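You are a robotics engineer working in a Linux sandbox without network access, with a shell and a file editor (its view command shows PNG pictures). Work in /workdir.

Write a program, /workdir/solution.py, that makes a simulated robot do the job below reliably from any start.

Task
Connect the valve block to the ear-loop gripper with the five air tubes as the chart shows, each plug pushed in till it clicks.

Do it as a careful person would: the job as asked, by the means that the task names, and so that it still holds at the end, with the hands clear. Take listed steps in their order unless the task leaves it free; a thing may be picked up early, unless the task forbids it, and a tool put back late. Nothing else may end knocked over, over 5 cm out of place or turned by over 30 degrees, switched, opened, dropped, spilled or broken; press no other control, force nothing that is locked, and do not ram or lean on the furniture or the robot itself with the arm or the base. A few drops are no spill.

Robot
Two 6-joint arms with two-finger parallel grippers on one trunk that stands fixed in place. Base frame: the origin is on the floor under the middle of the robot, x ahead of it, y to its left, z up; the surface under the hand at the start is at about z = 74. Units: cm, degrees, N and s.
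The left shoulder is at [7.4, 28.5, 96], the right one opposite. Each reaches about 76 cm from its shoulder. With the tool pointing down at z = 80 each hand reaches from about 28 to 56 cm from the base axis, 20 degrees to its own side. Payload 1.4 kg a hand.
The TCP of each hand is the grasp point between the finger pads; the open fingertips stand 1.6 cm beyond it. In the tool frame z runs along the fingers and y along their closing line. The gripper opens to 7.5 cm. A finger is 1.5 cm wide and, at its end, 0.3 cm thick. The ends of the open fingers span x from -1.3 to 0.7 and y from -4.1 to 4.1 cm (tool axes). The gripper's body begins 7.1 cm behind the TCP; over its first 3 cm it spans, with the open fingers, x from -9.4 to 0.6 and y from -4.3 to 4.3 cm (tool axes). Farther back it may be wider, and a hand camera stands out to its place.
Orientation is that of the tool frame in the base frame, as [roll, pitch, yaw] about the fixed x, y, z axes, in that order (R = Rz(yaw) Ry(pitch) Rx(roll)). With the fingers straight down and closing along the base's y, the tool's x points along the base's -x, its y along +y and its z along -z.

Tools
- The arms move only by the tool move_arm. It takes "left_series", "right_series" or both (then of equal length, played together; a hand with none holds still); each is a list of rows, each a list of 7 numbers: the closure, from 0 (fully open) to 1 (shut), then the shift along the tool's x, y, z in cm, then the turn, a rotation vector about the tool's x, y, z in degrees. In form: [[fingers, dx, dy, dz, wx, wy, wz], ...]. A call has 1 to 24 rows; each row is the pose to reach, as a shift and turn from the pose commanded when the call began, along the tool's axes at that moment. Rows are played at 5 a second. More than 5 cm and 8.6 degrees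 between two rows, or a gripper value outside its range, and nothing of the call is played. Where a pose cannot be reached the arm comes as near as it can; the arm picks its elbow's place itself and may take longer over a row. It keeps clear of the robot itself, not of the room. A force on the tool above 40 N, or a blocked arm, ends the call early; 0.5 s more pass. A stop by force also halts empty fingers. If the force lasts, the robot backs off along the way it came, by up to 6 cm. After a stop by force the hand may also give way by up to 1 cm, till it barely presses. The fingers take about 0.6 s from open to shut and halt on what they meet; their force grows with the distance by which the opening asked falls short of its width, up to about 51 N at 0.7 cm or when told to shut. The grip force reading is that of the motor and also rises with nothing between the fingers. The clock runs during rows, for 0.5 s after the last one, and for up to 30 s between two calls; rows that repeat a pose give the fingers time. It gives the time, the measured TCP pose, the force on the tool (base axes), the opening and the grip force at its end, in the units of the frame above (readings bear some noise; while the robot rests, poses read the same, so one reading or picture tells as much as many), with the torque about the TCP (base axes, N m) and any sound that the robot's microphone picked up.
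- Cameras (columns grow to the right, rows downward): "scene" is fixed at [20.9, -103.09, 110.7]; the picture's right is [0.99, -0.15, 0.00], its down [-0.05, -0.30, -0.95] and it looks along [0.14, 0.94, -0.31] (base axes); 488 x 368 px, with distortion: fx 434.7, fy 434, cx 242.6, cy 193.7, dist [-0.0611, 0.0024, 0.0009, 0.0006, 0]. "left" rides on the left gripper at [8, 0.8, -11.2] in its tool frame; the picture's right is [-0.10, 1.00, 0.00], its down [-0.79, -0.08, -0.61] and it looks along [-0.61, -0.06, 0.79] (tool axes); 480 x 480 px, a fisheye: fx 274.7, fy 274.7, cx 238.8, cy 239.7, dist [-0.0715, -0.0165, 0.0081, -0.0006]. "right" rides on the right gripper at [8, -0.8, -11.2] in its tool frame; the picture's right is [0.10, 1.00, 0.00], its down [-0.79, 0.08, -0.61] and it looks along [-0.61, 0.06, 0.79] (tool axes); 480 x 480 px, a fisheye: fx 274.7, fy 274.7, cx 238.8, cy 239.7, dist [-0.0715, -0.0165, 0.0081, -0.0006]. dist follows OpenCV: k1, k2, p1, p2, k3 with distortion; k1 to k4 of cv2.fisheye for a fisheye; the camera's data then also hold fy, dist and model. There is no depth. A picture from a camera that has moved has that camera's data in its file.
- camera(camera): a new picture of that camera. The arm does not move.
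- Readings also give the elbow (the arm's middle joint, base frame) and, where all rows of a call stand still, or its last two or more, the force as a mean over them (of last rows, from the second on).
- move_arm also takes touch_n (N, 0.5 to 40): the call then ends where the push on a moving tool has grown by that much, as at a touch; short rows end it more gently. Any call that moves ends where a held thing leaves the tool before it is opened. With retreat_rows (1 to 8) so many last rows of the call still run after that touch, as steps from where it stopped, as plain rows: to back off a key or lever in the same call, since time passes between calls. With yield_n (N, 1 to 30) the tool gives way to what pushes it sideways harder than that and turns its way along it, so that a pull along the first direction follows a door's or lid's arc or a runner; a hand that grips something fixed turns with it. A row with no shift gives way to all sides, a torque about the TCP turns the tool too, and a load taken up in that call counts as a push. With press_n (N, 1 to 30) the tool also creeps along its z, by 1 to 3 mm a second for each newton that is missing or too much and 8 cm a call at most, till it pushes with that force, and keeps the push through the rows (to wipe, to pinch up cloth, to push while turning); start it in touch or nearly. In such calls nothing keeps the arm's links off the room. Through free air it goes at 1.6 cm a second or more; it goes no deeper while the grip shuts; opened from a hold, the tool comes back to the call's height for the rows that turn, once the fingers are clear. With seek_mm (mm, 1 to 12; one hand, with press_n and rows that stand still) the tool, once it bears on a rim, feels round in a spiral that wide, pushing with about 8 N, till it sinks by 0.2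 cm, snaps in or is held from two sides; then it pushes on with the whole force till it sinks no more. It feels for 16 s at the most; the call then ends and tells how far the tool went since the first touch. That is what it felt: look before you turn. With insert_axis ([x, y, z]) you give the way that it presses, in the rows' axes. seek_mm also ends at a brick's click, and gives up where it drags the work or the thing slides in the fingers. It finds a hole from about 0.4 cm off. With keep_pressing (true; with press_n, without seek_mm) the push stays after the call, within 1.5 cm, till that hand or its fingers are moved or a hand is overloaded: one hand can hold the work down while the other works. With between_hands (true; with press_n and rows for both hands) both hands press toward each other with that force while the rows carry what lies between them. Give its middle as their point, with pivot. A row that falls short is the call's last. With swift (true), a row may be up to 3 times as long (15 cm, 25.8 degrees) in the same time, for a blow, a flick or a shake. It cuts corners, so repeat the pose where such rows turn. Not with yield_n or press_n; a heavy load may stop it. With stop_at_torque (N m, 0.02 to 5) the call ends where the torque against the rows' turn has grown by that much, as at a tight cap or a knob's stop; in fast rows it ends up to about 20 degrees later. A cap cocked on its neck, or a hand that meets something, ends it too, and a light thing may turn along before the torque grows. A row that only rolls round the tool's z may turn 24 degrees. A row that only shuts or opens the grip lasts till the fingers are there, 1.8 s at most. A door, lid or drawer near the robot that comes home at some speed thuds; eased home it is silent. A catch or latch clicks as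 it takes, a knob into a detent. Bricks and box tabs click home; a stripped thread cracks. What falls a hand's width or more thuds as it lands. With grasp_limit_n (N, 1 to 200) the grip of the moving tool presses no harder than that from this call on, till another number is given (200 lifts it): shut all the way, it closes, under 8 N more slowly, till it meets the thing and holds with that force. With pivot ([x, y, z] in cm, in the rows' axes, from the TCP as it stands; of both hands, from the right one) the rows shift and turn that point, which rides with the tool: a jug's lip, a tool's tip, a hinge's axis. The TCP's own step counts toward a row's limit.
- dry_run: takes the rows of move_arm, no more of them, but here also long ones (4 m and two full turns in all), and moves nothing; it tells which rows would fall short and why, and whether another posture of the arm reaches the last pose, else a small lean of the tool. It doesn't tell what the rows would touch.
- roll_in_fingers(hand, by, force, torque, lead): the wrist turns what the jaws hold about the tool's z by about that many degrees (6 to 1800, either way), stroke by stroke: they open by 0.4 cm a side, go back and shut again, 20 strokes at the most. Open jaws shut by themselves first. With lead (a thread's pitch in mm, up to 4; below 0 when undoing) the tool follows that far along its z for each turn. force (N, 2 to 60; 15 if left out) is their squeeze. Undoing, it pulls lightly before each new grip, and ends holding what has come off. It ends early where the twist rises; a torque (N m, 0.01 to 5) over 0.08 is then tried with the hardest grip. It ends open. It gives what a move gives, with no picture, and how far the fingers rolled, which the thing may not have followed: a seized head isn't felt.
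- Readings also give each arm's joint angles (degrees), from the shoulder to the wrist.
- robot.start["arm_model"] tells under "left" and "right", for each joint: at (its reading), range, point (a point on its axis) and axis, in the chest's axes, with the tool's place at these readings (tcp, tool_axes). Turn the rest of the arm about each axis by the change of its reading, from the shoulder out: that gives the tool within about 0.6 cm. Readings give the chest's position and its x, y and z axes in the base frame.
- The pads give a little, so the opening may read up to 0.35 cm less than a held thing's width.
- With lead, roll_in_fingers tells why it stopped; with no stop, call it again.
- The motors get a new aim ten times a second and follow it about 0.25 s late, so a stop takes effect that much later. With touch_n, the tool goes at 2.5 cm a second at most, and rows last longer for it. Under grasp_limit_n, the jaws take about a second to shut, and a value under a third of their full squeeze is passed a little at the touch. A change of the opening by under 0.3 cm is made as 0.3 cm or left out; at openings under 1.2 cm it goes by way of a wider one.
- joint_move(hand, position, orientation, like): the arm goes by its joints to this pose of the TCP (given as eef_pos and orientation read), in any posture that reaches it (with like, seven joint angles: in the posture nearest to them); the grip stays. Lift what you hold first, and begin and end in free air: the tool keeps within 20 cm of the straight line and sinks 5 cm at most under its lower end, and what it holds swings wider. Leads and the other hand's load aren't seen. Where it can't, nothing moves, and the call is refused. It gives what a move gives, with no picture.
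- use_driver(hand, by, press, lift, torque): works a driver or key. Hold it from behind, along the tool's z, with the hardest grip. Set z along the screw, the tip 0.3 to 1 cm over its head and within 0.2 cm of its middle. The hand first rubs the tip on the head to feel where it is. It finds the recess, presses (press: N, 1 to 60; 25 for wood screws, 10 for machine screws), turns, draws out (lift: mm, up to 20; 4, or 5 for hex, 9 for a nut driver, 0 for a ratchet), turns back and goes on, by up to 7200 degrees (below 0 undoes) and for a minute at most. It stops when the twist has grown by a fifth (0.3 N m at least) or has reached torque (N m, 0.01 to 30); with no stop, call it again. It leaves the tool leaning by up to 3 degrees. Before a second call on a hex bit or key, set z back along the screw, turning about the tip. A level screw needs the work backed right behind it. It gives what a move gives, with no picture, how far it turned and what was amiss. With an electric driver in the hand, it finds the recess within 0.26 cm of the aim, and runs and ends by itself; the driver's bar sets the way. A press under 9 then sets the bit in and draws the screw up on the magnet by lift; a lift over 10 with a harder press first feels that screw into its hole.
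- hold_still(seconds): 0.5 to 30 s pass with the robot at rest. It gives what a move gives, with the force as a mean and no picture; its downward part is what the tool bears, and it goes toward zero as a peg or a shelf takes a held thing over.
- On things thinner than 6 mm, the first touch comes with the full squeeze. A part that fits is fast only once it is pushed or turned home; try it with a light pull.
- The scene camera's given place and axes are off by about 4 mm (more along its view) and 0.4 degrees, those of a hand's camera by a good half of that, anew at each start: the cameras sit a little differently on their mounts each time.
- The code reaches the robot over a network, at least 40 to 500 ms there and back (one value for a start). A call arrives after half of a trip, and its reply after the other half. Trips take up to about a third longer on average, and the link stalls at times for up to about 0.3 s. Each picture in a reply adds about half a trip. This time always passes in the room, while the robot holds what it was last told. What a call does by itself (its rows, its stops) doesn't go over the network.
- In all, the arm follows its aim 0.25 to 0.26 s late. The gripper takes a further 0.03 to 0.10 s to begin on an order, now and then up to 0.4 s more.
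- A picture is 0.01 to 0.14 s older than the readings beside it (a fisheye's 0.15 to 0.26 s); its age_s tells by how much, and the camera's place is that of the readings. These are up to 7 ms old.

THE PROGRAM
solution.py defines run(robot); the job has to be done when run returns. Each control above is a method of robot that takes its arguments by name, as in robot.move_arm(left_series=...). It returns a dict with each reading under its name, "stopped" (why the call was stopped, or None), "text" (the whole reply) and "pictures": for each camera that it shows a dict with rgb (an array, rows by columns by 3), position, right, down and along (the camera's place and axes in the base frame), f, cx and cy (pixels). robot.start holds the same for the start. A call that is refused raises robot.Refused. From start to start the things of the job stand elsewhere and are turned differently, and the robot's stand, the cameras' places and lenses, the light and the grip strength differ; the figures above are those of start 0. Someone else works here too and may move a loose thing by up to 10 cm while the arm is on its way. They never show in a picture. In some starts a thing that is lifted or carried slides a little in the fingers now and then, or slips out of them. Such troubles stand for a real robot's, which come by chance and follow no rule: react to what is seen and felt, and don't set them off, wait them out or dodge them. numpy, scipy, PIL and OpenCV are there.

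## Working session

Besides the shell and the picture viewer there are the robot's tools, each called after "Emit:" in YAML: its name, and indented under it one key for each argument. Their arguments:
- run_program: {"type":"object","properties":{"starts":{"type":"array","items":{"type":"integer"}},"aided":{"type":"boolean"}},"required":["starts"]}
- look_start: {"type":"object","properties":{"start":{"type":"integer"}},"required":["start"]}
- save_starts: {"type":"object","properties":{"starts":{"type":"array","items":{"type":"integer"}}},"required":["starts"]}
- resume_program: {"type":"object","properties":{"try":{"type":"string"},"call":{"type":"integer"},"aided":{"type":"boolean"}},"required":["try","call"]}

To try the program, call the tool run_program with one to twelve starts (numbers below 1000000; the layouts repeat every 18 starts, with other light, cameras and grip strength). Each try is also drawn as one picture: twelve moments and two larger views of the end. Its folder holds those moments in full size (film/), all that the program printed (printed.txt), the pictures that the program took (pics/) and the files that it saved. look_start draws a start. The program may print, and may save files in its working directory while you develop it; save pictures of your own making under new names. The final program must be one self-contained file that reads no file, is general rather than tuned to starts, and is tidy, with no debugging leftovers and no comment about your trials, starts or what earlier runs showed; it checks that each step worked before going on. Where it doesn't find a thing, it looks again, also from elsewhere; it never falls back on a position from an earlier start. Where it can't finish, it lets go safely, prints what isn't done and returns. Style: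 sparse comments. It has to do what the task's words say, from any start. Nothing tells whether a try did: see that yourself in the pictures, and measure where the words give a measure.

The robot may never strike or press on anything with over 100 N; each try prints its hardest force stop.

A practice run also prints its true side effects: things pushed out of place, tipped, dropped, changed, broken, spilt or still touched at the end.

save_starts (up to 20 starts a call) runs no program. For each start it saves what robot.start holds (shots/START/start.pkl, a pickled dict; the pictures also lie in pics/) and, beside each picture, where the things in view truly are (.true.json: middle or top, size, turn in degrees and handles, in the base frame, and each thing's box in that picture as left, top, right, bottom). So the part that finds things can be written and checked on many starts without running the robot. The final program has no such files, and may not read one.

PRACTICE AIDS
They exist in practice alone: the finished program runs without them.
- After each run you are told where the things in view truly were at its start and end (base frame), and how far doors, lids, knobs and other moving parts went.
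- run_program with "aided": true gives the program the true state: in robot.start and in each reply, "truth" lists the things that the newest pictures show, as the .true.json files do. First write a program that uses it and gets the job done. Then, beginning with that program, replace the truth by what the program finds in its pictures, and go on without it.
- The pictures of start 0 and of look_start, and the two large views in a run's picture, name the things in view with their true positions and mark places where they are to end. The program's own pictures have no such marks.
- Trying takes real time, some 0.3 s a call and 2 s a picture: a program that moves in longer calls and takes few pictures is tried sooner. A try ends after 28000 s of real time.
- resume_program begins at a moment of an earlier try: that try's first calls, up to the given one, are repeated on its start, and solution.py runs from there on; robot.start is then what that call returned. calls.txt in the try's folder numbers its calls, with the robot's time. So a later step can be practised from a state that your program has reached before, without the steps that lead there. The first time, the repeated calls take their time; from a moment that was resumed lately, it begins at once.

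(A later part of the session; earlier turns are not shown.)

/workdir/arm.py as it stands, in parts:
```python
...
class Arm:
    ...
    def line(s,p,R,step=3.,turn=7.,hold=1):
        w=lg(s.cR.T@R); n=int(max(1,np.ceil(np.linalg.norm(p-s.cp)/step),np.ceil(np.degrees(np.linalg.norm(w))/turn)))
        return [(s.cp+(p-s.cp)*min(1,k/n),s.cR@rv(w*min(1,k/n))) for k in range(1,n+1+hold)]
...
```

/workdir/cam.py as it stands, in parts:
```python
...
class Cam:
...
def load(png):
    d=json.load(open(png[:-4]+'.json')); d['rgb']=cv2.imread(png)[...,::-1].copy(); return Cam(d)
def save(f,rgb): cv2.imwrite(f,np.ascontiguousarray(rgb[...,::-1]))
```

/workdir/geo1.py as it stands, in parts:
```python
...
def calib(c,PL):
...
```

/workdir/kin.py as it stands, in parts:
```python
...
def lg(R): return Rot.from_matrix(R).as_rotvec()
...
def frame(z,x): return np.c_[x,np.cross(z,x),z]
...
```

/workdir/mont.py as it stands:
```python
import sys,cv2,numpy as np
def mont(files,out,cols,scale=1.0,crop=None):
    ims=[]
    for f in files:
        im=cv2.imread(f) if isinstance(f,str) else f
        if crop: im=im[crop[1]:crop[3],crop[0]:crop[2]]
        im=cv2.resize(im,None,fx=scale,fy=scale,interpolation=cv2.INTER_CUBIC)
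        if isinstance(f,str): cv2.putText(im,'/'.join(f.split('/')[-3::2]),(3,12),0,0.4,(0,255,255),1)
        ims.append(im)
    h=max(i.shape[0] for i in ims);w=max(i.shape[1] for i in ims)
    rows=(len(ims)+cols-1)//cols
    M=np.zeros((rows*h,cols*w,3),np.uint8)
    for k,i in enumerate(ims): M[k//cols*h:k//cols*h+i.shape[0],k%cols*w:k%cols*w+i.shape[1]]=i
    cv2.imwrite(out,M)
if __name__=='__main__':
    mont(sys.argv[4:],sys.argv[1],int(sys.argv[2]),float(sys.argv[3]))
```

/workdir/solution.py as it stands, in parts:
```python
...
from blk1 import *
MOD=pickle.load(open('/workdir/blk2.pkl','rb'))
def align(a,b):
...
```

View /workdir/v/a.png

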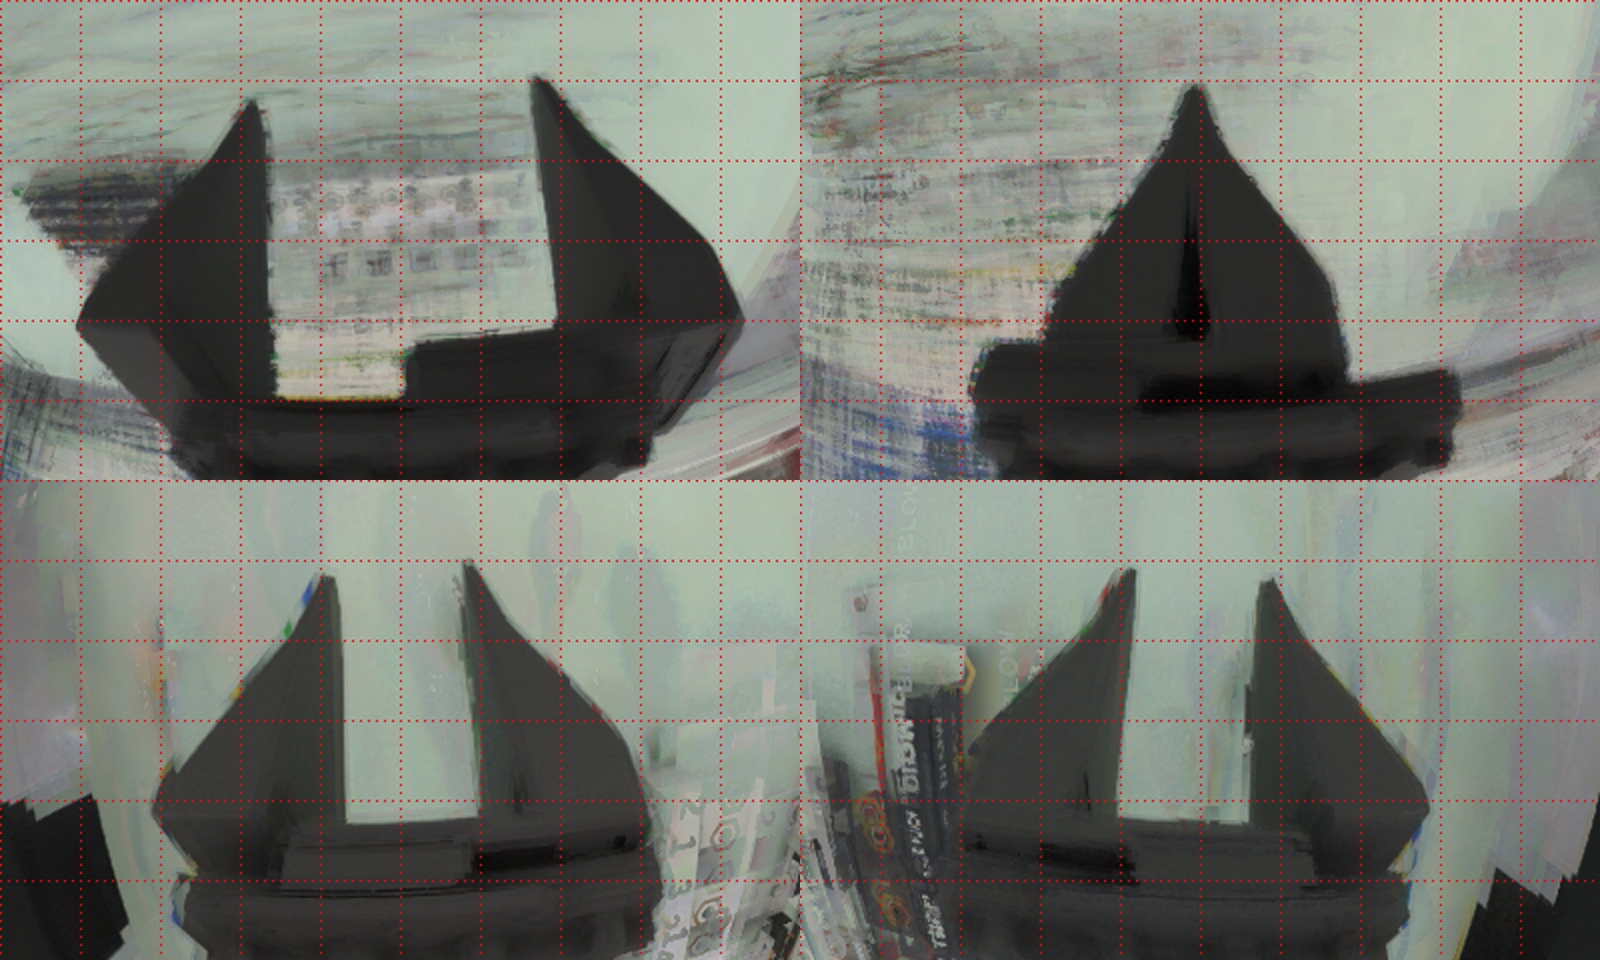

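```bash
cd /workdir && cat > t3.py <<'E'
from cam import *
np.set_printoptions(precision=3,suppress=True,linewidth=200)
for s in (0,5):
    st=pickle.load(open(f'shots/{s}/start.pkl','rb'))
    L=[('start',{},st)]+pickle.load(open(f'runs/004_start{s}/log.pkl','rb'))
    for n,kw,r in L:
        if 'left_eef_pos' in r: last=r
        if 'right' in r.get('pictures',{}):
            side='right'; c=Cam(r['pictures'][side]); p=np.array(last[side+'_eef_pos']);R=Rot.from_euler('xyz',last[side+'_orientation'],degrees=True).as_matrix()
            if n=='start': M0=R.T@c.R
            print(s,n,r.get('t'),last['t'],R.T@(c.p-p),np.degrees(lg(M0.T@R.T@c.R)),r['pictures'][side].get('age_s'))
print(L[-1][2].keys(), L[-1][2]['text'][:300]); print({k:v for k,v in L[-1][2]['pictures']['right'].items() if k!='rgb'}); print(M0)
M=pickle.load(open('blk2.pkl','rb'))
for k in M: print(k,[(p[0],p[1].round(2).tolist(),p[2],p[3]) for p in M[k][0]][:4],[t.shape for t in M[k][1]][:4])
ims=[]
for k in M:
    for t in M[k][1]:
        t=(t-t.min())/np.ptp(t)*255; ims.append(cv2.cvtColor(t.astype(np.uint8),cv2.COLOR_GRAY2BGR))
from mont import mont
mont(ims,'v/a.png',9,3)
E
python3 t3.py; cat runs/006_start0/printed.txt | cut -c1-330 | tail -32
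```

```text
0 start 0.0 0.0 [  7.841  -0.749 -11.095] [ 0. -0.  0.] 0.21
0 camera None 1.8 [  7.829  -0.755 -11.103] [-0.027 -0.036  0.026] 0.197
0 camera None 4.3 [  7.888  -0.712 -11.065] [ 0.029 -0.003  0.034] 0.194
0 camera None 6.3 [  7.923  -0.754 -11.043] [-0.034  0.057  0.004] 0.209
0 camera None 8.0 [  7.966  -0.753 -11.039] [-0.013  0.069 -0.015] 0.204
0 camera None 9.8 [  7.99   -0.721 -11.016] [-0.001 -0.018 -0.049] 0.198
0 camera None 16.0 [  7.882  -0.846 -11.148] [0.018 0.122 0.098] 0.205
5 start 0.0 0.0 [  8.047  -0.833 -11.08 ] [0. 0. 0.] 0.182
5 camera None 2.2 [  8.059  -0.846 -11.133] [ 0.083 -0.028 -0.026] 0.195
5 camera None 4.2 [  8.076  -0.875 -11.133] [0.03  0.046 0.007] 0.195
5 camera None 5.8 [  8.064  -0.853 -11.141] [ 0.036  0.028 -0.004] 0.179
5 camera None 7.2 [  8.092  -0.884 -11.209] [ 0.033  0.037 -0.038] 0.176
5 camera None 8.6 [  8.065  -0.908 -11.224] [ 0.101 -0.063 -0.067] 0.194
5 camera None 14.4 [  7.933  -0.668 -11.052] [-0.044  0.078 -0.08 ] 0.194
dict_keys(['stopped', 'text', 'taken', 'pictures']) taken
{'position': array([ 36.91, -36.38,  97.28]), 'right': array([-0.995, -0.068,  0.073]), 'down': array([-0.064,  0.996,  0.057]), 'along': array([-0.076,  0.052, -0.996]), 'f': 274.7, 'cx': 238.8, 'cy': 239.7, 'fy': 274.7, 'dist': array([-0.071, -0.017,  0.008, -0.001]), 'model': 'fisheye', 'age_s': 0.194}
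[[ 0.097 -0.787 -0.609]
 [ 0.995  0.076  0.06 ]
 [-0.001 -0.612  0.791]]
valve [('ring', [0.0, 8.4, 0.0], 1.12, 1.12), ('top', [-1.95, 8.4, 0.0], 1.04, 0.88), ('front', [-3.42, 8.4, -1.1], 1.04, 0.88), ('ring', [0.0, 4.2, 0.0], 1.12, 1.12)] [(29, 29), (23, 27), (23, 27), (29, 29)]
gripper [('ring', [0.0, 8.4, 0.0], 1.12, 1.12), ('top', [-1.95, 8.4, 0.0], 1.92, 0.88), ('front', [-3.42, 8.4, -1.1], 1.92, 0.88), ('ring', [0.0, 4.2, 0.0], 1.12, 1.12)] [(29, 29), (23, 49), (23, 49), (29, 29)]
fine err [-0.14 -0.06 -0.22] [-0.14 -0.03  0.08] d [ 0.08  1.47  0.24 -1.81 -0.15  0.32] lag [ 0.12  0.76 -0.08  0.22 -0.41  0.42] None
cam left real 1.2
B [48.47 -5.06 78.33] [-2.5   1.6  -2.29] 16 0.10384052477514635 off [ 0.02 -0.17 -0.18] axis [ 0. -0. -1.] ([49.4, 4.1, 80.0], 30.0, 2)
fine err [-0.16  0.09 -0.09] [ 0.19 -0.02  0.08] d [ 0.21  0.05 -0.56  0.68  0.23  0.08] lag [ 0.    0.84 -1.11  0.71  0.05  0.4 ] None
cam left real 1.3
B [48.48 -5.04 78.31] [-2.52  1.65 -2.27] 16 0.11299575976625742 off [ 0.16 -0.08 -0.22] axis [ 0.  0. -1.] ([49.3, 4.0, 80.1], 30.0, 2)
fine err [0.09 0.13 0.32] [0.3  0.02 0.  ] d [-0.06  1.4  -0.3  -1.12 -0.04 -0.05] lag [-0.15  1.22 -0.92 -0.48 -0.33 -0.1 ] None
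cam left real 1.1
([49.4, 3.9, 79.7], 30.0, 2) [ 0.09  0.13 -0.18]
3 pos [ 0.03  0.13 -0.64] rot [ 0.3   0.02 -0.3 ] dq [ 0.16  1.37  0.56  2.36 -0.65  0.52] [-1.0, 0.11, 6.17] [0.05, 0.1, -0.01] None 1.46 []
6 pos [-0.05  0.1  -0.71] rot [ 0.35  0.12 -0.32] dq [ 0.07  2.34  1.23  4.78 -1.52  0.42] [0.13, -0.01, 7.15] [0.04, 0.05, -0.03] None 1.46 []
9 pos [-0.11  0.09 -0.85] rot [ 0.34  0.42 -0.32] dq [ 0.07  3.22  2.01  7.03 -2.21  0.23] [0.54, -0.19, 7.88] [0.06, -0.06, 0.01] None 1.46 []
12 pos [-0.27  0.11 -1.08] rot [ 0.33  0.62 -0.22] dq [-0.03  4.09  2.47  9.64 -3.08 -0.06] [1.22, -1.14, 10.8] [0.09, -0.02, 0.01] None 1.46 []
cam left real 1.1
([49.4, 3.9, 79.2], 30.0, 2)
15 pos [-0.36  0.05 -1.31] rot [ 0.37  1.02 -0.24] dq [-0.1   4.8   3.39 11.78 -3.79 -0.31] [1.3, 0.05, 12.53] [-0.02, -0.07, -0.04] None 1.46 []
18 pos [-0.46  0.16 -1.83] rot [ 0.55  1.23 -0.4 ] dq [-0.04  5.2   3.74 15.06 -4.46 -0.15] [3.41, -1.27, 13.19] [0.08, -0.07, 0.02] None 1.46 ['heard: snap']
21 pos [-0.6   0.25 -2.03] rot [ 0.71  1.73 -0.27] dq [-0.03  6.11  4.49 16.99 -5.25 -0.44] [2.48, -0.77, 16.86] [0.04, -0.16, -0.01] None 1.46 []
24 pos [-0.62  0.26 -2.11] rot [ 0.83  1.94 -0.31] dq [-0.01  7.04  5.32 19.24 -6.01 -0.44] [2.58, -1.19, 18.89] [0.01, -0.23, 0.06] None 1.46 []
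27 pos [-0.73  0.33 -2.39] rot [ 1.07  2.35 -0.4 ] dq [ 0.01  7.77  6.02 21.56 -6.71 -0.44] [2.94, -1.88, 21.13] [0.0, -0.22, 0.04] None 1.46 []
cam left real 1.2
([49.4, 3.9, 78.7], 30.0, 2)
10 pos [-0.21  0.12 -1.43] rot [-0.28  0.58 -0.12] dq [ 0.16  2.88  1.74  9.04 -2.16 -0.34] [1.49, -0.83, 6.35] [-0.06, -0.14, 0.05] None 1.46 []
3 pos [-0.03  0.08 -1.17] rot [-0.42  0.07  0.04] dq [ 0.18  0.63  0.22  3.48 -0.48 -0.23] [0.57, -0.03, 0.54] [-0.04, -0.05, 0.02] None 1.46 []
0 pos [ 0.02  0.06 -1.08] rot [-0.34 -0.22 -0.08] dq [ 0.14 -0.34 -0.55  1.32  0.25  0.07] [1.82, -1.45, -1.12] [0.0, 0.04, 0.03] None 1.46 []
cam left real 1.2
([49.4, 3.9, 78.7], 30.0, 2)
cam left real 1.1
[([49.5, 3.9, 78.7], 30.0, 1), ([29.1, -37.4, 74.8], 151.0, 90)]
fine err [ 0.47 -0.36  0.33] [-0.74 -0.46 -0.25] d [  4.95 -10.63   8.76   3.97   3.55   4.04] lag [ 0.24 -1.1   0.74  1.06  0.54  0.62] None
cam left real 0.9
[([49.5, 3.9, 78.7], 30.0, 1), ([29.1, -37.4, 74.8], 151.0, 90)]
```

View /workdir/v/a.png

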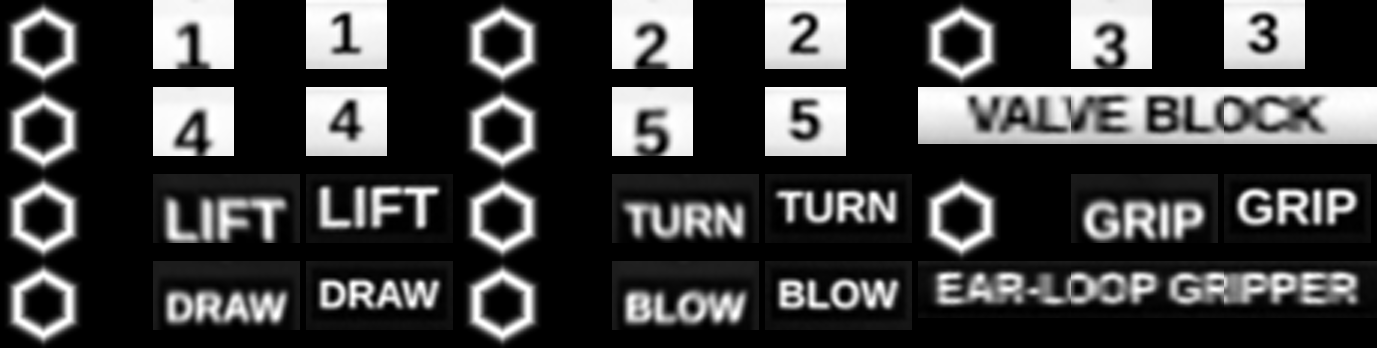

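```bash
cd /workdir && mkdir -p src && cat > src/a_base.py <<'E'
"""Connect the valve block to the ear-loop gripper with the five air tubes.

Units are cm, degrees and N. The left hand serves the valve block, the right hand the gripper's block.
"""
import base64
import itertools
from dataclasses import dataclass

import cv2
import numpy as np
from scipy.optimize import least_squares
from scipy.spatial.transform import Rotation

PORTS = {"valve": ["1", "2", "3", "4", "5"], "gripper": ["LIFT", "TURN", "GRIP", "DRAW", "BLOW"]}
CHART = {"blue": ("1", "TURN"), "red": ("2", "LIFT"), "yellow": ("3", "DRAW"),
         "green": ("4", "BLOW"), "black": ("5", "GRIP")}
COLOURS = ["blue", "red", "yellow", "green", "black"]
CHROMA = np.array([[.14, .28, .57], [.67, .17, .16], [.52, .39, .08], [.18, .52, .30]]) - 1 / 3

UP = np.array([0., 0., 1.])
TABLE = 74.0
LYING = TABLE + 0.7
BLOCK_TOP = TABLE + 3.75
PITCH, FRONT = 4.2, 3.423
STEM_TIP = 2.2

# A plug is held with the tool tilted along it, so that the hand clears the table at the pick and at the port.
TILT = 35.0
AXIS = np.array([np.cos(np.radians(TILT)), 0, np.sin(np.radians(TILT))])
BELOW = np.array([-AXIS[2], 0, AXIS[0]])
HELD = np.array([0.12, 0, 1.5])


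class Trouble(Exception):
    """A step did not work; the job goes on from a new survey."""


def unit(v):
    return np.asarray(v, float) / np.linalg.norm(v)


def turn(vector):
    return Rotation.from_rotvec(vector, degrees=True).as_matrix()


def turn_of(R):
    return Rotation.from_matrix(R).as_rotvec(degrees=True)


def align(a, b):
    v = np.cross(a, b)
    return turn(v / (np.linalg.norm(v) + 1e-12) * np.degrees(np.arctan2(np.linalg.norm(v), a @ b)))


def level(heading):
    h = np.radians(heading)
    return np.stack([np.cos(h), np.sin(h), 0 * h], -1)


def tool_turn(heading, tilt=0.0, lean=0.0):
    """Fingers down with the camera towards the heading, tips tilted that way and leaned to its left."""
    return turn(UP * heading) @ turn([lean, 0, 0]) @ turn([0, -tilt, 0]) @ np.diag([1., -1., -1.])


def port_turn(yaw):
    """The tool's turn that sets a held plug upright, with the hand in front of the block."""
    return tool_turn(yaw + 180, TILT - 90)


def plane(centre, along, across, half_along, half_across, step):
    a, b = (np.arange(-round(h / step), round(h / step) + 1) * step for h in (half_along, half_across))
    return centre + a[:, None, None] * np.asarray(along) + b[None, :, None] * np.asarray(across)


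def box_points(low, high):
    return np.array(list(itertools.product(*zip(low, high))), float)


def disc(diameter):
    return cv2.getStructuringElement(cv2.MORPH_ELLIPSE, (diameter, diameter))


@dataclass
class Pose:
    p: np.ndarray
    R: np.ndarray

    def at(self, local):
        return np.asarray(local) @ self.R.T + self.p

    def local(self, point):
        return (np.asarray(point) - self.p) @ self.R

    def moved(self, shift):
        return Pose(self.p + shift, self.R)

    @property
    def yaw(self):
        return np.degrees(np.arctan2(self.R[1, 0], self.R[0, 0]))


@dataclass
class Plug:
    colour: str
    p: np.ndarray
    heading: float
    score: float
    view: "View"
E
cat > src/b_view.py <<'E'
class View:
    """A fisheye picture of a hand's camera, with the camera's and the tool's place."""

    def __init__(self, picture, camera, tool=None, hand=None):
        self.rgb = np.asarray(picture["rgb"], np.float32)
        self.f = np.array([picture["f"], picture.get("fy", picture["f"])])
        self.c = np.array([picture["cx"], picture["cy"]])
        self.k = np.array(picture["dist"])
        self.camera, self.tool, self.hand = camera, tool, hand
        self.grey = self.rgb.mean(2)
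        self.brass = self.rgb[..., 0] - self.rgb[..., 2]
        self._tints = None

    def _warp(self, t):
        return 1 + t ** 2 * np.polyval(self.k[::-1], t ** 2)

    def project(self, points):
        X = self.camera.local(points)
        r = np.hypot(X[..., 0], X[..., 1]) + 1e-9
        t = np.minimum(np.arctan2(r, X[..., 2]), 1.6)
        return X[..., :2] * (t * self._warp(t) / r)[..., None] * self.f + self.c

    def rays(self, pixels):
        m = (np.asarray(pixels, float) - self.c) / self.f
        t = r = np.hypot(m[..., 0], m[..., 1]) + 1e-9
        for _ in range(10):
            t = r / self._warp(t)
        return np.concatenate([m * (np.sin(t) / r)[..., None], np.cos(t)[..., None]], -1) @ self.camera.R.T

    def sample(self, image, points):
        uv = self.project(points).astype(np.float32)
        return cv2.remap(image, uv[..., 0], uv[..., 1], cv2.INTER_LINEAR)

    def open_part(self, boxes=()):
        """Pixels that show neither the hand, the lens's rim nor one of these boxes."""
        mask = np.zeros(self.grey.shape, np.uint8)
        cv2.circle(mask, tuple(int(v) for v in self.c), 268, 1, -1)
        for outline in self.hand:
            cv2.fillPoly(mask, [np.round(outline).astype(np.int32)], 0)
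        for pose, low, high in boxes:
            ys = np.linspace(low[1], high[1], 7)
            for y0, y1 in zip(ys, ys[1:]):
                corners = pose.at(box_points([low[0], y0, low[2]], [high[0], y1, high[2]]))
                if self.camera.local(corners)[:, 2].min() > 0:
                    cv2.fillConvexPoly(mask, cv2.convexHull(np.round(self.project(corners)).astype(np.int32)), 0)
        return mask.astype(np.float32)

    def tints(self):
        """How much of each tube colour every pixel has, and last how far it is from the bare table."""
        if self._tints is None:
            bench = plane(np.array([33, self.camera.p[1], TABLE]), [1, 0, 0], [0, 1, 0], 13, 14, 0.5)
            seen = self.sample(self.rgb, bench)[self.sample(self.open_part(), bench) > 0.9]
            seen = seen[seen[:, 1] >= np.percentile(seen[:, 1], 30)] if len(seen) > 30 else self.rgb[:180].reshape(-1, 3)
            n = self.rgb / np.median(seen, 0)
            light = n.mean(2)
            chroma = (n + 0.02) / (3 * light + 0.06)[..., None] - 1 / 3
            size = np.linalg.norm(CHROMA, axis=1)
            along = chroma @ (CHROMA / size[:, None]).T
            pure = along > 0.9 * np.linalg.norm(chroma, axis=2, keepdims=True)
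            tints = np.clip(along / size * 1.25, 0, 1) * pure * (along == along.max(2, keepdims=True))
            tints *= np.clip(n.max(2, keepdims=True) / 0.1 - 1, 0, 1)
            shade = cv2.medianBlur(np.uint8(np.clip(light * 160, 110, 255)), 61) / 160
            black = np.clip((0.85 - light / shade) / 0.5, 0, 1) * np.clip(2 - 4 * tints.max(2), 0, 1)
            odd = np.clip(np.abs(n / shade[..., None] - 1).max(2) * 4, 0, 1)
            self._tints = [np.float32(m) for m in (*tints.transpose(2, 0, 1), black, odd)]
        return self._tints

    def plugs(self, centre, half, boxes, colours=COLOURS):
        """The plugs that lie on the table around this centre."""
        step = 0.1
        grid = plane(np.array([*centre[:2], LYING]), [1, 0, 0], [0, 1, 0], *half, step)
        uv = self.project(grid).astype(np.float32)
        shown = self.open_part(boxes)
        found = []
        for colour in colours:
            tint = cv2.remap(self.tints()[COLOURS.index(colour)] * shown, uv[..., 0], uv[..., 1], cv2.INTER_LINEAR)
            solid = cv2.morphologyEx(np.uint8(tint > 0.5), cv2.MORPH_OPEN, disc(11))
            count, labels, stats, _ = cv2.connectedComponentsWithStats(solid)
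            for k in range(1, count):
                if 1.7 < stats[k, 4] * step ** 2 < 8 and stats[k, 2:4].max() * step < 4.2:
                    plug = self._fit_plug(colour, grid[labels == k].mean(0), shown)
                    if plug.score > 0.45:
                        found.append(plug)
        return sorted(found, key=lambda plug: -plug.score)

    def _fit_plug(self, colour, centre, shown):
        """The stem points away from the nut and the tube; all round there should be bare table."""
        tint, odd = self.tints()[COLOURS.index(colour)] * shown, self.tints()[-1] * shown
        metal = odd * (1 - 0.6 * np.max(self.tints()[:-1], 0))
        headings = np.arange(0, 360, 2.0)
        along, across = level(headings)[:, None], level(headings + 90)[:, None]

        def mean(image, lengths, widths):
            s, t = np.array(list(itertools.product(lengths, widths))).T
            return self.sample(image, centre + s[:, None] * along + t[:, None] * across).mean(1)

        tube = mean(tint, np.arange(-3.1, -2.2, 0.15), [-0.15, 0, 0.15])
        nut = mean(metal, np.arange(-1.9, -1.2, 0.15), np.arange(-0.45, 0.5, 0.15))
        stem = mean(metal, np.arange(1.25, 2.1, 0.15), [-0.15, 0, 0.15])
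        body = mean(tint, [-0.85, -0.7, 0.7, 0.85], [-0.6, -0.45, 0.45, 0.6])
        flank = mean(tint, [-0.7, -0.35, 0, 0.35, 0.7], [-0.95, 0.95])
        fit = tube + nut + 0.5 * stem + 1.5 * (body - flank)
        fit = np.convolve(np.r_[fit[-2:], fit, fit[:2]], [1, 2, 3, 2, 1], "valid")
        k = fit.argmax()
        bare = (mean(shown - odd, [2.4], [0]).mean() + 0.01) / (mean(shown, [2.4], [0]).mean() + 0.02)
        score = min(2 * bare, 1) * min(2 * nut[k], 1) * (0.4 + 0.6 * min(2 * tube[k], 1))
        return Plug(colour, centre, headings[k], score, self)
E
cat > t4.py <<'E'
import sys,glob,json,pickle
exec(open('src/a_base.py').read()); exec(open('src/b_view.py').read())
import geo1, cam, mont
FINGERS=[[(243,198),(232,200),(219,232),(146,316),(140,345),(243,345)],[(234,198),(245,200),(258,228),(316,276),(342,330),(234,345)]]
def hand(side,w):
    o=[np.array(f,float)+sg*w*np.array([9.5,-0.8]) for f,sg in zip(FINGERS,(-1,1))]+[np.array([(85,318),(400,318),(400,480),(85,480)],float)]
    return o if side=='left' else [x*[-1,1]+[479,0] for x in o]
tot=miss=extra=0; crops=[]; errs=[]
for s in range(12):
    PL=geo1.plugs(s); T=[]
    for c in ('scene','left','right'): T+=json.load(open(f'shots/{s}/pics/000_{c}.true.json'))['things']
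    for f in sorted(glob.glob(f'runs/004_start{s}/pics/*.png')):
        n=f.split('/')[-1][:3]; side=f.split('_')[-1][:-4]
        if side=='scene' or n not in ('000','002','003','020','021'): continue
        c=cam.load(f)
        try: x,e,k=geo1.calib(c,PL)
        except Exception: continue
        if k<3: continue
        c2=c.moved(x); v=View(c.d,Pose(c2.p,c2.R),None,hand(side,{'000':7.5,'020':3.34,'021':3.34}.get(n,0)))
        P=v.plugs([34,c.p[1]],(20,32),[])
        sh=v.open_part(); line=''
        for col,p in PL:
            u=v.project(np.array(p))
            if abs(p[1]-c.p[1])<29 and 12<u.min() and u.max()<468 and sh[int(u[1])-10:int(u[1])+10,int(u[0])-14:int(u[0])+14].min()>0:
                tot+=1; m=[q for q in P if q.colour==col and np.linalg.norm(q.p-p)<2]
                if not m: miss+=1; line+=f' MISS {col} {p}'; crops.append(v.sample(v.rgb,plane(np.array(p),[-1,0,0],[0,-1,0],4,4,0.05)))
                else:
                    t=[t for t in T if tuple(t['centre'])==p][0]; h=t['yaw']+(90 if p[1]>-10 else -90)
                    d=(m[0].heading-h+180)%360-180; errs.append((d,m[0].score,np.linalg.norm(m[0].p-p)))
                    if abs(d)>9 or m[0].score<.6: line+=f' HD {col} {d:.0f} {m[0].score:.2f}'; crops.append(v.sample(v.rgb,plane(np.array(p),[-1,0,0],[0,-1,0],4,4,0.05)))
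        for q in P:
            if not any(col==q.colour and np.linalg.norm(q.p-p)<2.5 for col,p in PL): extra+=1; line+=f' EXTRA {q.colour} {q.p.round(0)} {q.score:.2f}'
        if line: print(s,n,side,line)
print(tot,miss,extra,np.percentile(np.abs(errs),[5,50,95],axis=0))
mont.mont([np.uint8(c[...,::-1]) for c in crops[:50]],'v/a.png',10)
E
python3 t4.py | cut -c1-220
```

```text
0 000 right  EXTRA black [ 39. -48.  75.] 0.74 EXTRA black [ 53. -21.  75.] 0.58 EXTRA black [ 49. -22.  75.] 0.49
0 002 left  HD black -6 0.54
0 003 right  EXTRA black [ 52. -42.  75.] 0.73 EXTRA black [ 48. -21.  75.] 0.68
1 000 left  EXTRA black [54.  9. 75.] 0.69 EXTRA black [54.  0. 75.] 0.66 EXTRA black [54.  5. 75.] 0.62 EXTRA black [ 41. -24.  75.] 0.54 EXTRA black [54. -4. 75.] 0.45
1 002 left  EXTRA black [52. 47. 75.] 0.94 EXTRA black [53.  8. 75.] 0.78
1 003 right  EXTRA black [ 45. -37.  75.] 0.92
1 021 right  EXTRA black [ 42. -36.  75.] 1.00
2 003 right  EXTRA black [ 23. -66.  75.] 0.91
3 003 right  EXTRA black [ 23. -66.  75.] 0.84
3 021 left  EXTRA black [24. 21. 75.] 0.87
4 000 right  EXTRA black [ 46. -37.  75.] 1.00 EXTRA black [ 49. -38.  75.] 1.00
4 003 right  EXTRA black [ 47. -33.  75.] 0.75
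5 000 right  EXTRA black [ 47. -21.  75.] 0.54
5 003 right  EXTRA black [ 18. -63.  75.] 0.99
6 003 right  EXTRA black [ 23. -63.  75.] 1.00
6 021 left  MISS red (42.1, 25.8, 74.7)
7 020 left  MISS red (44.1, 22.7, 74.7) EXTRA black [19. 35. 75.] 0.61
8 003 right  EXTRA black [ 38. -64.  75.] 0.92 EXTRA black [ 33. -64.  75.] 0.91 EXTRA black [ 24. -63.  75.] 0.82 EXTRA black [53. -6. 75.] 0.64
9 000 left  EXTRA black [54. -4. 75.] 0.57 EXTRA black [ 42. -28.  75.] 0.56 EXTRA black [ 42. -24.  75.] 0.52 EXTRA black [54.  5. 75.] 0.50
9 000 right  EXTRA black [ 43. -37.  75.] 1.00 EXTRA black [ 41. -36.  75.] 0.76 EXTRA black [ 42. -33.  75.] 0.56
9 002 left  EXTRA black [53.  4. 75.] 0.55 EXTRA black [53.  8. 75.] 0.51
10 000 left  EXTRA black [ 46. -15.  75.] 0.78
10 000 right  EXTRA black [ 49. -32.  75.] 0.70 EXTRA black [ 53. -11.  75.] 0.66 EXTRA black [ 49. -12.  75.] 0.62
10 003 right  HD yellow -180 1.00 EXTRA black [ 18. -50.  75.] 0.99 EXTRA black [ 48. -11.  75.] 0.58
10 021 right  HD yellow 178 1.00 EXTRA black [ 18. -63.  75.] 0.64
11 000 left  EXTRA black [53.  1. 75.] 0.58 EXTRA black [53.  5. 75.] 0.55
11 002 left  EXTRA black [14. 39. 75.] 1.00
11 003 right  EXTRA black [ 47. -10.  75.] 0.72
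11 020 left  MISS blue (24.3, 22.0, 74.7)
11 021 right  MISS green (35.8, -29.4, 74.7)
257 4 48 [[0.   0.89 0.02]
 [1.   1.   0.07]
 [3.   1.   0.18]]
```

View /workdir/v/a.png

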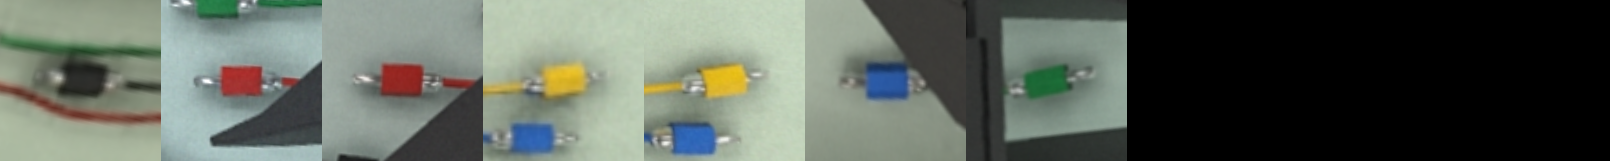

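```bash
cd /workdir && sed -e "s/line+=f' EXTRA {q.colour} {q.p.round(0)} {q.score:.2f}'/line+=f' EXTRA {q.colour} {q.p.round(0)} {q.score:.2f}'; crops.append(v.sample(v.rgb,plane(q.p,[-1,0,0],[0,-1,0],4,4,0.05)))/" t4.py > t4b.py && python3 t4b.py | tail -3
```

```text
257 4 48 [[0.   0.89 0.02]
 [1.   1.   0.07]
 [3.   1.   0.18]]
```

View /workdir/v/a.png

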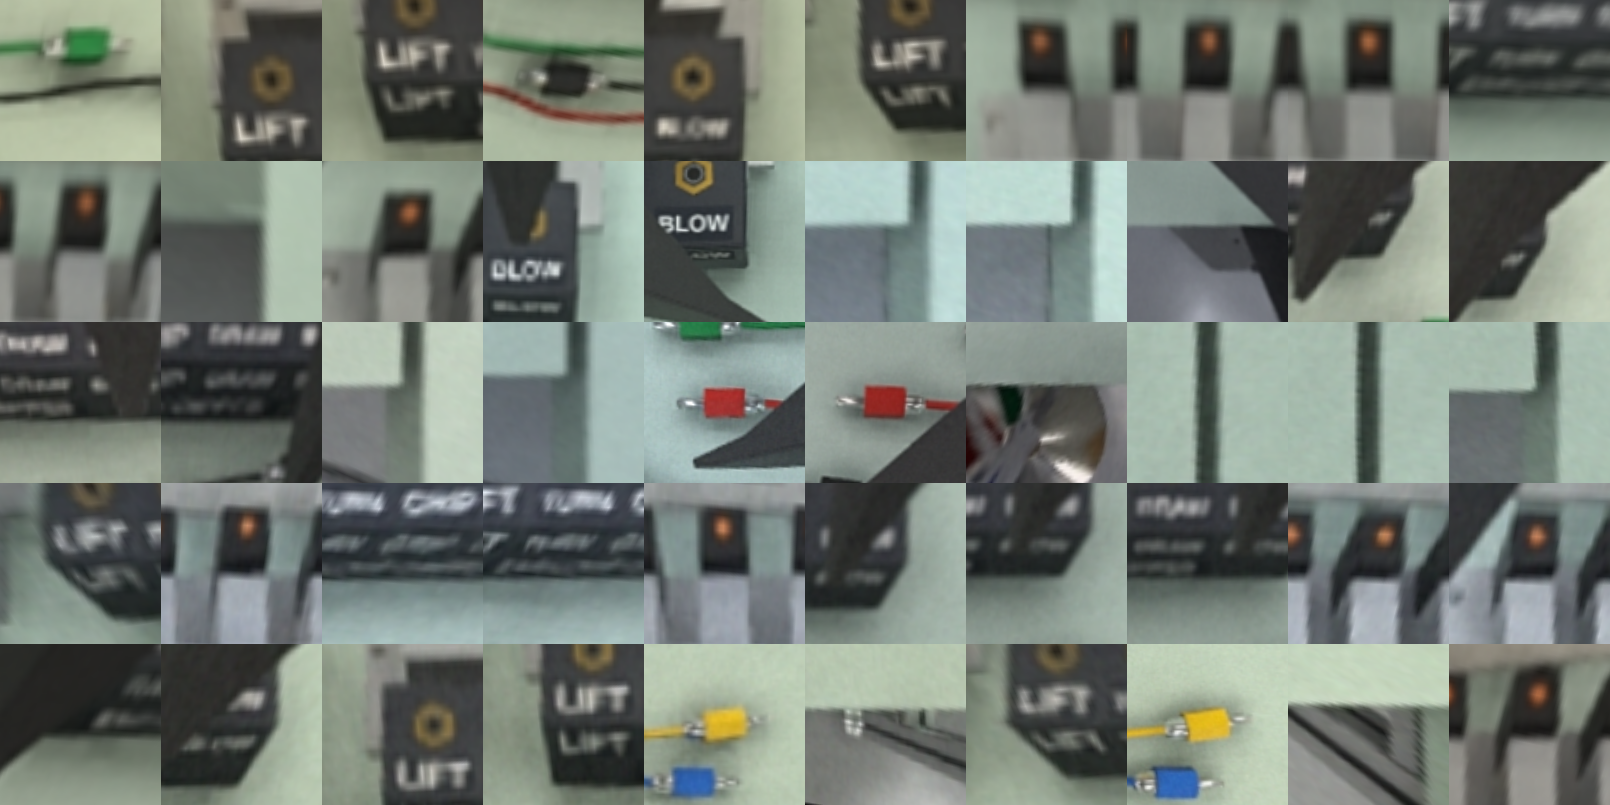

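```bash
cd /workdir && python3 - <<'E'
s=open('src/b_view.py').read()
old=s[s.index("        bare = (mean(shown - odd"):s.index("        return Plug(colour")]
new='''        core = mean(tint, [-0.5, 0, 0.5], [-0.3, 0, 0.3])[k]
        spill = max(mean(tint, [-0.8, -0.4, 0, 0.4, 0.8], [side])[k] for side in (-1.55, 1.55))
        spill = max(spill, mean(tint, [1.7, 2.0, 2.3], [-0.5, 0, 0.5])[k])
        bare = (mean(shown - odd, [2.4], [0]).mean() + 0.01) / (mean(shown, [2.4], [0]).mean() + 0.02)
        parts = np.clip([4 * core - 2.6, 1.4 - 2 * spill, 3 * bare, 2 * nut[k], 0.5 + tube[k]], 0, 1)
        score = parts.prod()
'''
s=s.replace(old,new).replace("black = np.clip((0.85 - light / shade) / 0.5, 0, 1)","black = np.clip((0.75 - light / shade) / 0.35, 0, 1)")
open('src/b_view.py','w').write(s)
E
python3 t4b.py | cut -c1-200
```

```text
1 000 left  EXTRA black [54.  5. 75.] 0.47
1 002 left  EXTRA black [53.  4. 75.] 0.59 EXTRA black [53.  8. 75.] 0.56
1 021 right  EXTRA red [ 52. -28.  75.] 0.50
4 000 right  EXTRA black [ 46. -37.  75.] 1.00 EXTRA black [ 49. -38.  75.] 0.74
4 003 right  EXTRA black [ 47. -33.  75.] 0.84
6 021 left  HD red -176 0.50
7 020 left  HD red -178 0.51
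7 021 right  EXTRA black [ 19. -65.  75.] 0.58
9 000 left  EXTRA black [54.  0. 75.] 0.98
9 000 right  EXTRA black [ 43. -38.  75.] 0.92
9 002 left  EXTRA black [53.  8. 75.] 0.57
10 003 right  HD yellow -180 1.00
10 021 right  HD yellow 178 1.00 EXTRA black [ 18. -63.  75.] 0.50
11 002 left  EXTRA black [14. 39. 75.] 0.55
11 020 left  HD blue 174 0.50
11 021 right  HD green 178 0.50 EXTRA red [ 53. -22.  75.] 0.50
257 0 14 [[0.   0.92 0.02]
 [1.   1.   0.07]
 [3.   1.   0.17]]
```

View /workdir/v/a.png

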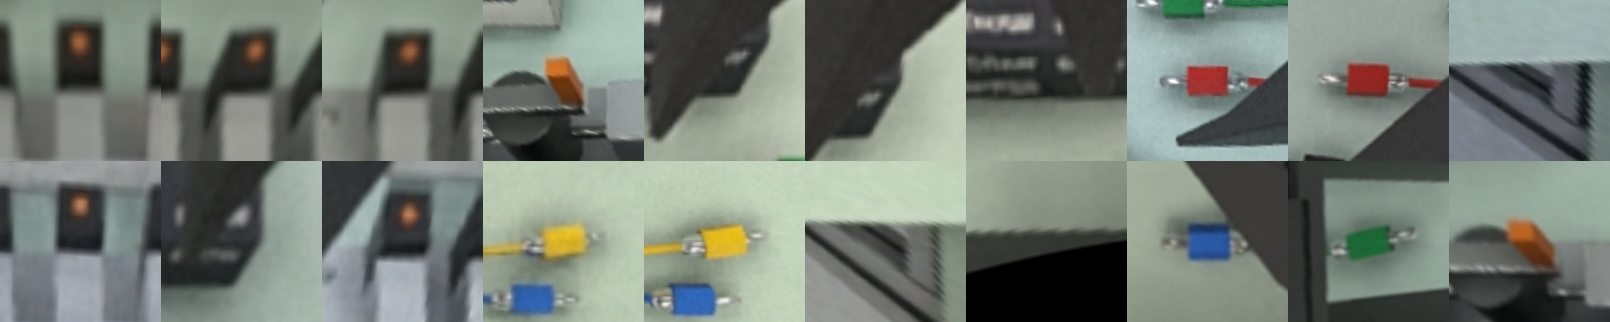

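```bash
cd /workdir && cat > src/c_block.py <<'E'
class Block:
    """A row of five ports, found by its brass rings and its lettering.

    Its frame: origin in the middle port, x away from the robot, y to the left.
    """

    STEP = 0.08
    ACROSS = np.array([0., -1., 0.])
    ROWS = {"ring": np.array([-1., 0., 0.]), "top": np.array([-1., 0., 0.]), "front": -UP}

    def __init__(self, kind):
        self.kind, self.pose = kind, None
        sheet = cv2.imdecode(np.frombuffer(base64.b64decode(LETTERING[kind]), np.uint8), 0).astype(np.float32)
        x, y = np.abs(plane(np.zeros(3), self.ROWS["ring"], self.ACROSS, 1.12, 1.12, self.STEP)[..., :2]).T
        ring = np.float32(np.exp(-((np.maximum(y, 0.5 * y + 0.866 * x) - 0.69) / 0.17) ** 2)).T
        width = sheet.shape[1] // 5 if kind == "gripper" else 27
        self.marks = []
        for k, name in enumerate(PORTS[kind]):
            port, columns = self.port(name), slice(k * width, (k + 1) * width)
            self.marks += [("ring", port, ring), ("top", port + [-1.95, 0, 0], sheet[:23, columns]),
                           ("front", port + [-FRONT, 0, -1.1], sheet[23:46, columns])]
        for k in range(3):
            self.marks.append(("front", np.array([-FRONT, PITCH * (1 - k), -2.85]), sheet[46:, 51 * k:51 * k + 51]))

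    def port(self, name):
        return np.array([0, PITCH * (2 - PORTS[self.kind].index(name)), 0])

    def port_of(self, colour):
        return self.port(CHART[colour][self.kind == "gripper"])

    def boxes(self, margin=0.0):
        """The body, the plugs on it, what is mounted behind it and the chart."""
        spans = [([-FRONT, -10.7, -4], [1.8, 10.7, 0]), ([-0.9, -9.3, 0], [0.9, 9.3, 3.5]),
                 ([-0.5, -13.2, -4], [8, 13.2, -3]), ([1.8, -10.7, -4], [8, 10.7, 4]), ([10.5, -14, -4], [36, 14, 22])]
        return [(self.pose, np.array(low) - margin, np.array(high) + margin) for low, high in spans]

    def search(self, view):
        """Look for the lettering of the top face all over the back of the table."""
        best, step = (3.5, None), 2 * self.STEP
        for yaw in range(-24, 25, 3):
            R = turn(UP * yaw)
            grid = plane(np.array([50, view.camera.p[1], BLOCK_TOP]), R @ self.ROWS["top"], R @ self.ACROSS, 16, 30, step)
            images = {"ring": view.sample(view.brass, grid), "top": view.sample(view.grey, grid)}
            votes = 0
            for face, centre, pattern in self.marks:
                if face in images:
                    small = cv2.GaussianBlur(pattern, (0, 0), 1.0)[::2, ::2]
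                    match = cv2.dilate(cv2.matchTemplate(images[face], small, cv2.TM_CCOEFF_NORMED), np.ones((3, 5)))
                    shift = (np.array(small.shape[::-1]) - 1) / 2 + centre[1::-1] / step
                    votes += cv2.warpAffine(np.maximum(match, 0) ** 2, np.c_[np.eye(2), shift], grid.shape[1::-1])
            if votes.max() > best[0]:
                best = votes.max(), Pose(grid[np.unravel_index(votes.argmax(), votes.shape)], R)
        return best[1] and self.locate(view, best[1], 8)

    def locate(self, view, guess, needed=5):
        """The block's pose in this picture, refined from a guess; None where too little of it shows."""
        x = np.zeros(6)

        def pose(x):
            return Pose(guess.p + x[:3], turn(x[3:]) @ guess.R)

        def errors(x):
            return np.r_[(view.project(pose(x).at(points)) - pixels).ravel(), x[:3] / 6, x[3:] / 12]

        for reach, tolerance in ((1.2, 3), (0.64, 1), (0.32, 0.5), (0.24, 0.4)):
            points, pixels = self._match(view, pose(x), reach)
            if len(points) < needed:
                return None
            x = least_squares(errors, x, loss="cauchy", f_scale=tolerance).x
        good = np.hypot(*errors(x)[:-6].reshape(-1, 2).T) < 0.8
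        self.quality = (good.sum(), len(good))  #D
        return pose(x) if good.sum() >= needed and np.ptp(points[good, 1]) > 8 else None

    def _match(self, view, pose, reach):
        points, pixels = [], []
        for face, centre, pattern in self.marks:
            pixel = view.project(pose.at(centre))
            if np.hypot(*(pixel - view.c)) > 255 or pixel.min() < 8 or pixel.max() > 2 * view.c.min() - 8:
                continue
            halves = (np.array(pattern.shape) - 1) / 2 * self.STEP + reach
            grid = pose.at(plane(centre, self.ROWS[face], self.ACROSS, *halves, self.STEP))
            match = cv2.matchTemplate(view.sample(view.brass if face == "ring" else view.grey, grid), pattern,
                                      cv2.TM_CCOEFF_NORMED)
            j, i = np.unravel_index(match.argmax(), match.shape)
            if match[j, i] > (0.4 if face == "ring" else 0.55) and 0 < min(i, j) and max(i, j) < len(match) - 1:
                row, column = (k + (a - c) / (2 * (a - 2 * b + c) - 1e-9) - (len(match) - 1) / 2
                               for k, (a, b, c) in ((j, match[j - 1:j + 2, i]), (i, match[j, i - 1:i + 2])))
                points.append(centre)
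                pixels.append(view.project(pose.at(centre + self.STEP * (row * self.ROWS[face] + column * self.ACROSS))))
        return np.array(points), np.array(pixels)
E
cat > src/d_arm.py <<'E'
class Arm:
    """Kinematics, calibration and the commanded pose of one arm.

    Joint vectors are as the motors read them; poses are true ones, that is with the calibrated joint offsets.
    """

    JOINTS = [0, 1, 3, 4, 5, 6]
    STIFFNESS = np.array([67, 67, 67, 8.3, 8.3, 8.3])
    FRICTION = np.array([0.3, 0.95, 0.85, 0.5, 0.3, 0.4])
    FINGERTIPS = np.array([[0.69, -3.96, 1.6], [0.69, 3.96, 1.6]])
    FINGERS = [[(242, 199), (233, 201), (219, 232), (146, 316), (140, 345), (242, 345)],
               [(235, 199), (244, 201), (258, 228), (316, 276), (342, 330), (235, 345)]]

    def __init__(self, robot, side, block):
        self.robot, self.side, self.block = robot, side, block
        self.sign = 1 if side == "left" else -1
        start, model = robot.start, robot.start["arm_model"][side]
        chest = Pose(np.array(start["chest position"]), np.array(start["chest axes"]).T)
        self.zero, self.limits = (np.array(model[key])[self.JOINTS] for key in ("at", "range"))
        self.points = chest.at(np.array(model["point"])[self.JOINTS])
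        self.axes = np.array([unit(chest.R @ model["axis"][j]) for j in self.JOINTS])
        self.home = Pose(chest.at(model["tcp"]), Rotation.from_matrix(chest.R @ np.array(model["tool_axes"]).T).as_matrix())
        self.offset = np.zeros(6)
        self.lag = {1: self.FRICTION.copy(), -1: -self.FRICTION}
        self.closure = 0.0
        self.note(start)
        self.aim = self.q
        picture, tool = start["pictures"][side], self.tool()
        axes = Rotation.from_matrix(np.c_[picture["right"], picture["down"], picture["along"]]).as_matrix()
        self.mount = Pose(tool.local(picture["position"]), tool.R.T @ axes)
        self.finger_shift = np.zeros(2)
        self.sightings = []

    def chain(self, q):
        """The tool's pose at these angles, and a point and the axis of each joint."""
        link, points, axes = Pose(np.zeros(3), np.eye(3)), [], []
        for point, R, axis in zip(self.points, turn(self.axes * (q - self.zero)[:, None]), self.axes):
            points.append(link.at(point))
            axes.append(link.R @ axis)
            link = Pose(link.at(point - R @ point), link.R @ R)
        return Pose(link.at(self.home.p), link.R @ self.home.R), np.array(points), np.array(axes)

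    def angles(self, pose, q):
        for _ in range(40):
            tool, points, axes = self.chain(q)
            error = np.r_[pose.p - tool.p, np.radians(turn_of(pose.R @ tool.R.T)) * 15]
            if np.linalg.norm(error) < 0.002:
                return q
            J = np.r_[np.cross(axes, tool.p - points).T, 15 * axes.T]
            step = np.degrees(np.linalg.solve(J.T @ J + 0.3 * np.eye(6), J.T @ error))
            q = q + step * min(1, 25 / np.abs(step).max())
        return None

    def tool(self, q=None):
        return self.chain((self.q if q is None else q) + self.offset)[0]

    def reach(self, pose, margin=1.0):
        """Joint angles for this pose, or None where they come closer than the margin to a limit."""
        bearing = np.degrees(np.arctan2(*(pose.p - self.points[0])[1::-1]))
        q = self.angles(pose, np.array([-bearing, 25, 85, 50, 90, 0]))
        if q is not None:
            q = q - self.offset
            if np.minimum(q - self.limits[:, 0], self.limits[:, 1] - q).min() >= margin:
                return q
        return None

    def need(self, pose):
        q = self.reach(pose)
        if q is None:
            raise Trouble(f"the {self.side} arm does not reach {pose.p.round(1)}")
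        return q

    def note(self, reply):
        read = np.array(reply[f"{self.side}_joint angles"])[self.JOINTS]
        pose = Pose(np.array(reply[f"{self.side}_eef_pos"]),
                    Rotation.from_euler("xyz", reply[f"{self.side}_orientation"], degrees=True).as_matrix())
        q = self.angles(pose, read)
        self.q = read if q is None else q
        self.width = reply[f"{self.side}_grip_width"]

    def open_to(self, width):
        self.closure = float(np.clip(1 - width / 7.5, 0, 1))

    def lead(self, path):
        """Aims that run ahead of a joint path by each joint's friction."""
        aims, last = [], self.q
        for q in path:
            still = (self.lag[1] + self.lag[-1]) / 2
            aims.append(q + np.where(q - last > 0.04, self.lag[1], np.where(q - last < -0.04, self.lag[-1], still)))
            last = q
        return aims

    def learn_lag(self, before):
        """After a move through free air: how far each joint stayed behind its aim."""
        lag = self.aim - self.q
        self.aim = self.q + np.clip(lag, -self.FRICTION - 0.9, self.FRICTION + 0.9)
        for way in (1, -1):
            moved = (self.q - before) * way > 0.15
            seen = np.clip(lag, way * self.FRICTION - 0.7, way * self.FRICTION + 0.7)
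            self.lag[way] = np.where(moved, 0.4 * self.lag[way] + 0.6 * seen, self.lag[way])

    def pressing(self, q, force):
        """The aim at which the soft joints, held at q, press a held plug down with this force."""
        tool, points, axes = self.chain(q + self.offset)
        torques = np.cross(axes, tool.at(HELD) - points) @ (-UP * force) / 100
        return q + np.degrees(torques / self.STIFFNESS)

    def steps(self, aims, pace):
        """The aims, with as many between them as the row limits ask for."""
        out, last = [], self.aim
        for aim in aims:
            for count in itertools.count(1):
                between = [last + (aim - last) * k / count for k in range(count + 1)]
                poses = [self.chain(q)[0] for q in between]
                if all(np.linalg.norm(b.p - a.p) < 4.5 * pace and np.linalg.norm(turn_of(a.R.T @ b.R)) < 8.2 * pace
                       for a, b in zip(poses, poses[1:])):
                    break
            out += between[1:]
            last = aim
        return out

    def rows(self, aims):
        start = self.chain(self.aim)[0]
        poses = [self.chain(aim)[0] for aim in aims]
        return [[self.closure, *map(float, start.local(pose.p)), *map(float, turn_of(start.R.T @ pose.R))] for pose in poses]

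    def view(self, picture, q=None):
        tool = self.tool(q)
        spread = self.width * np.array([9.5, -0.8])
        hand = [np.array(finger) + way * spread for finger, way in zip(self.FINGERS, (-1, 1))]
        hand.append(np.array([(85., 316.), (400, 316), (400, 480), (85, 480)]))
        hand = [(outline - [239.5, 0]) * [self.sign, 1] + [239.5, 0] + self.finger_shift for outline in hand]
        return View(picture, Pose(tool.at(self.mount.p), tool.R @ self.mount.R), tool, hand)

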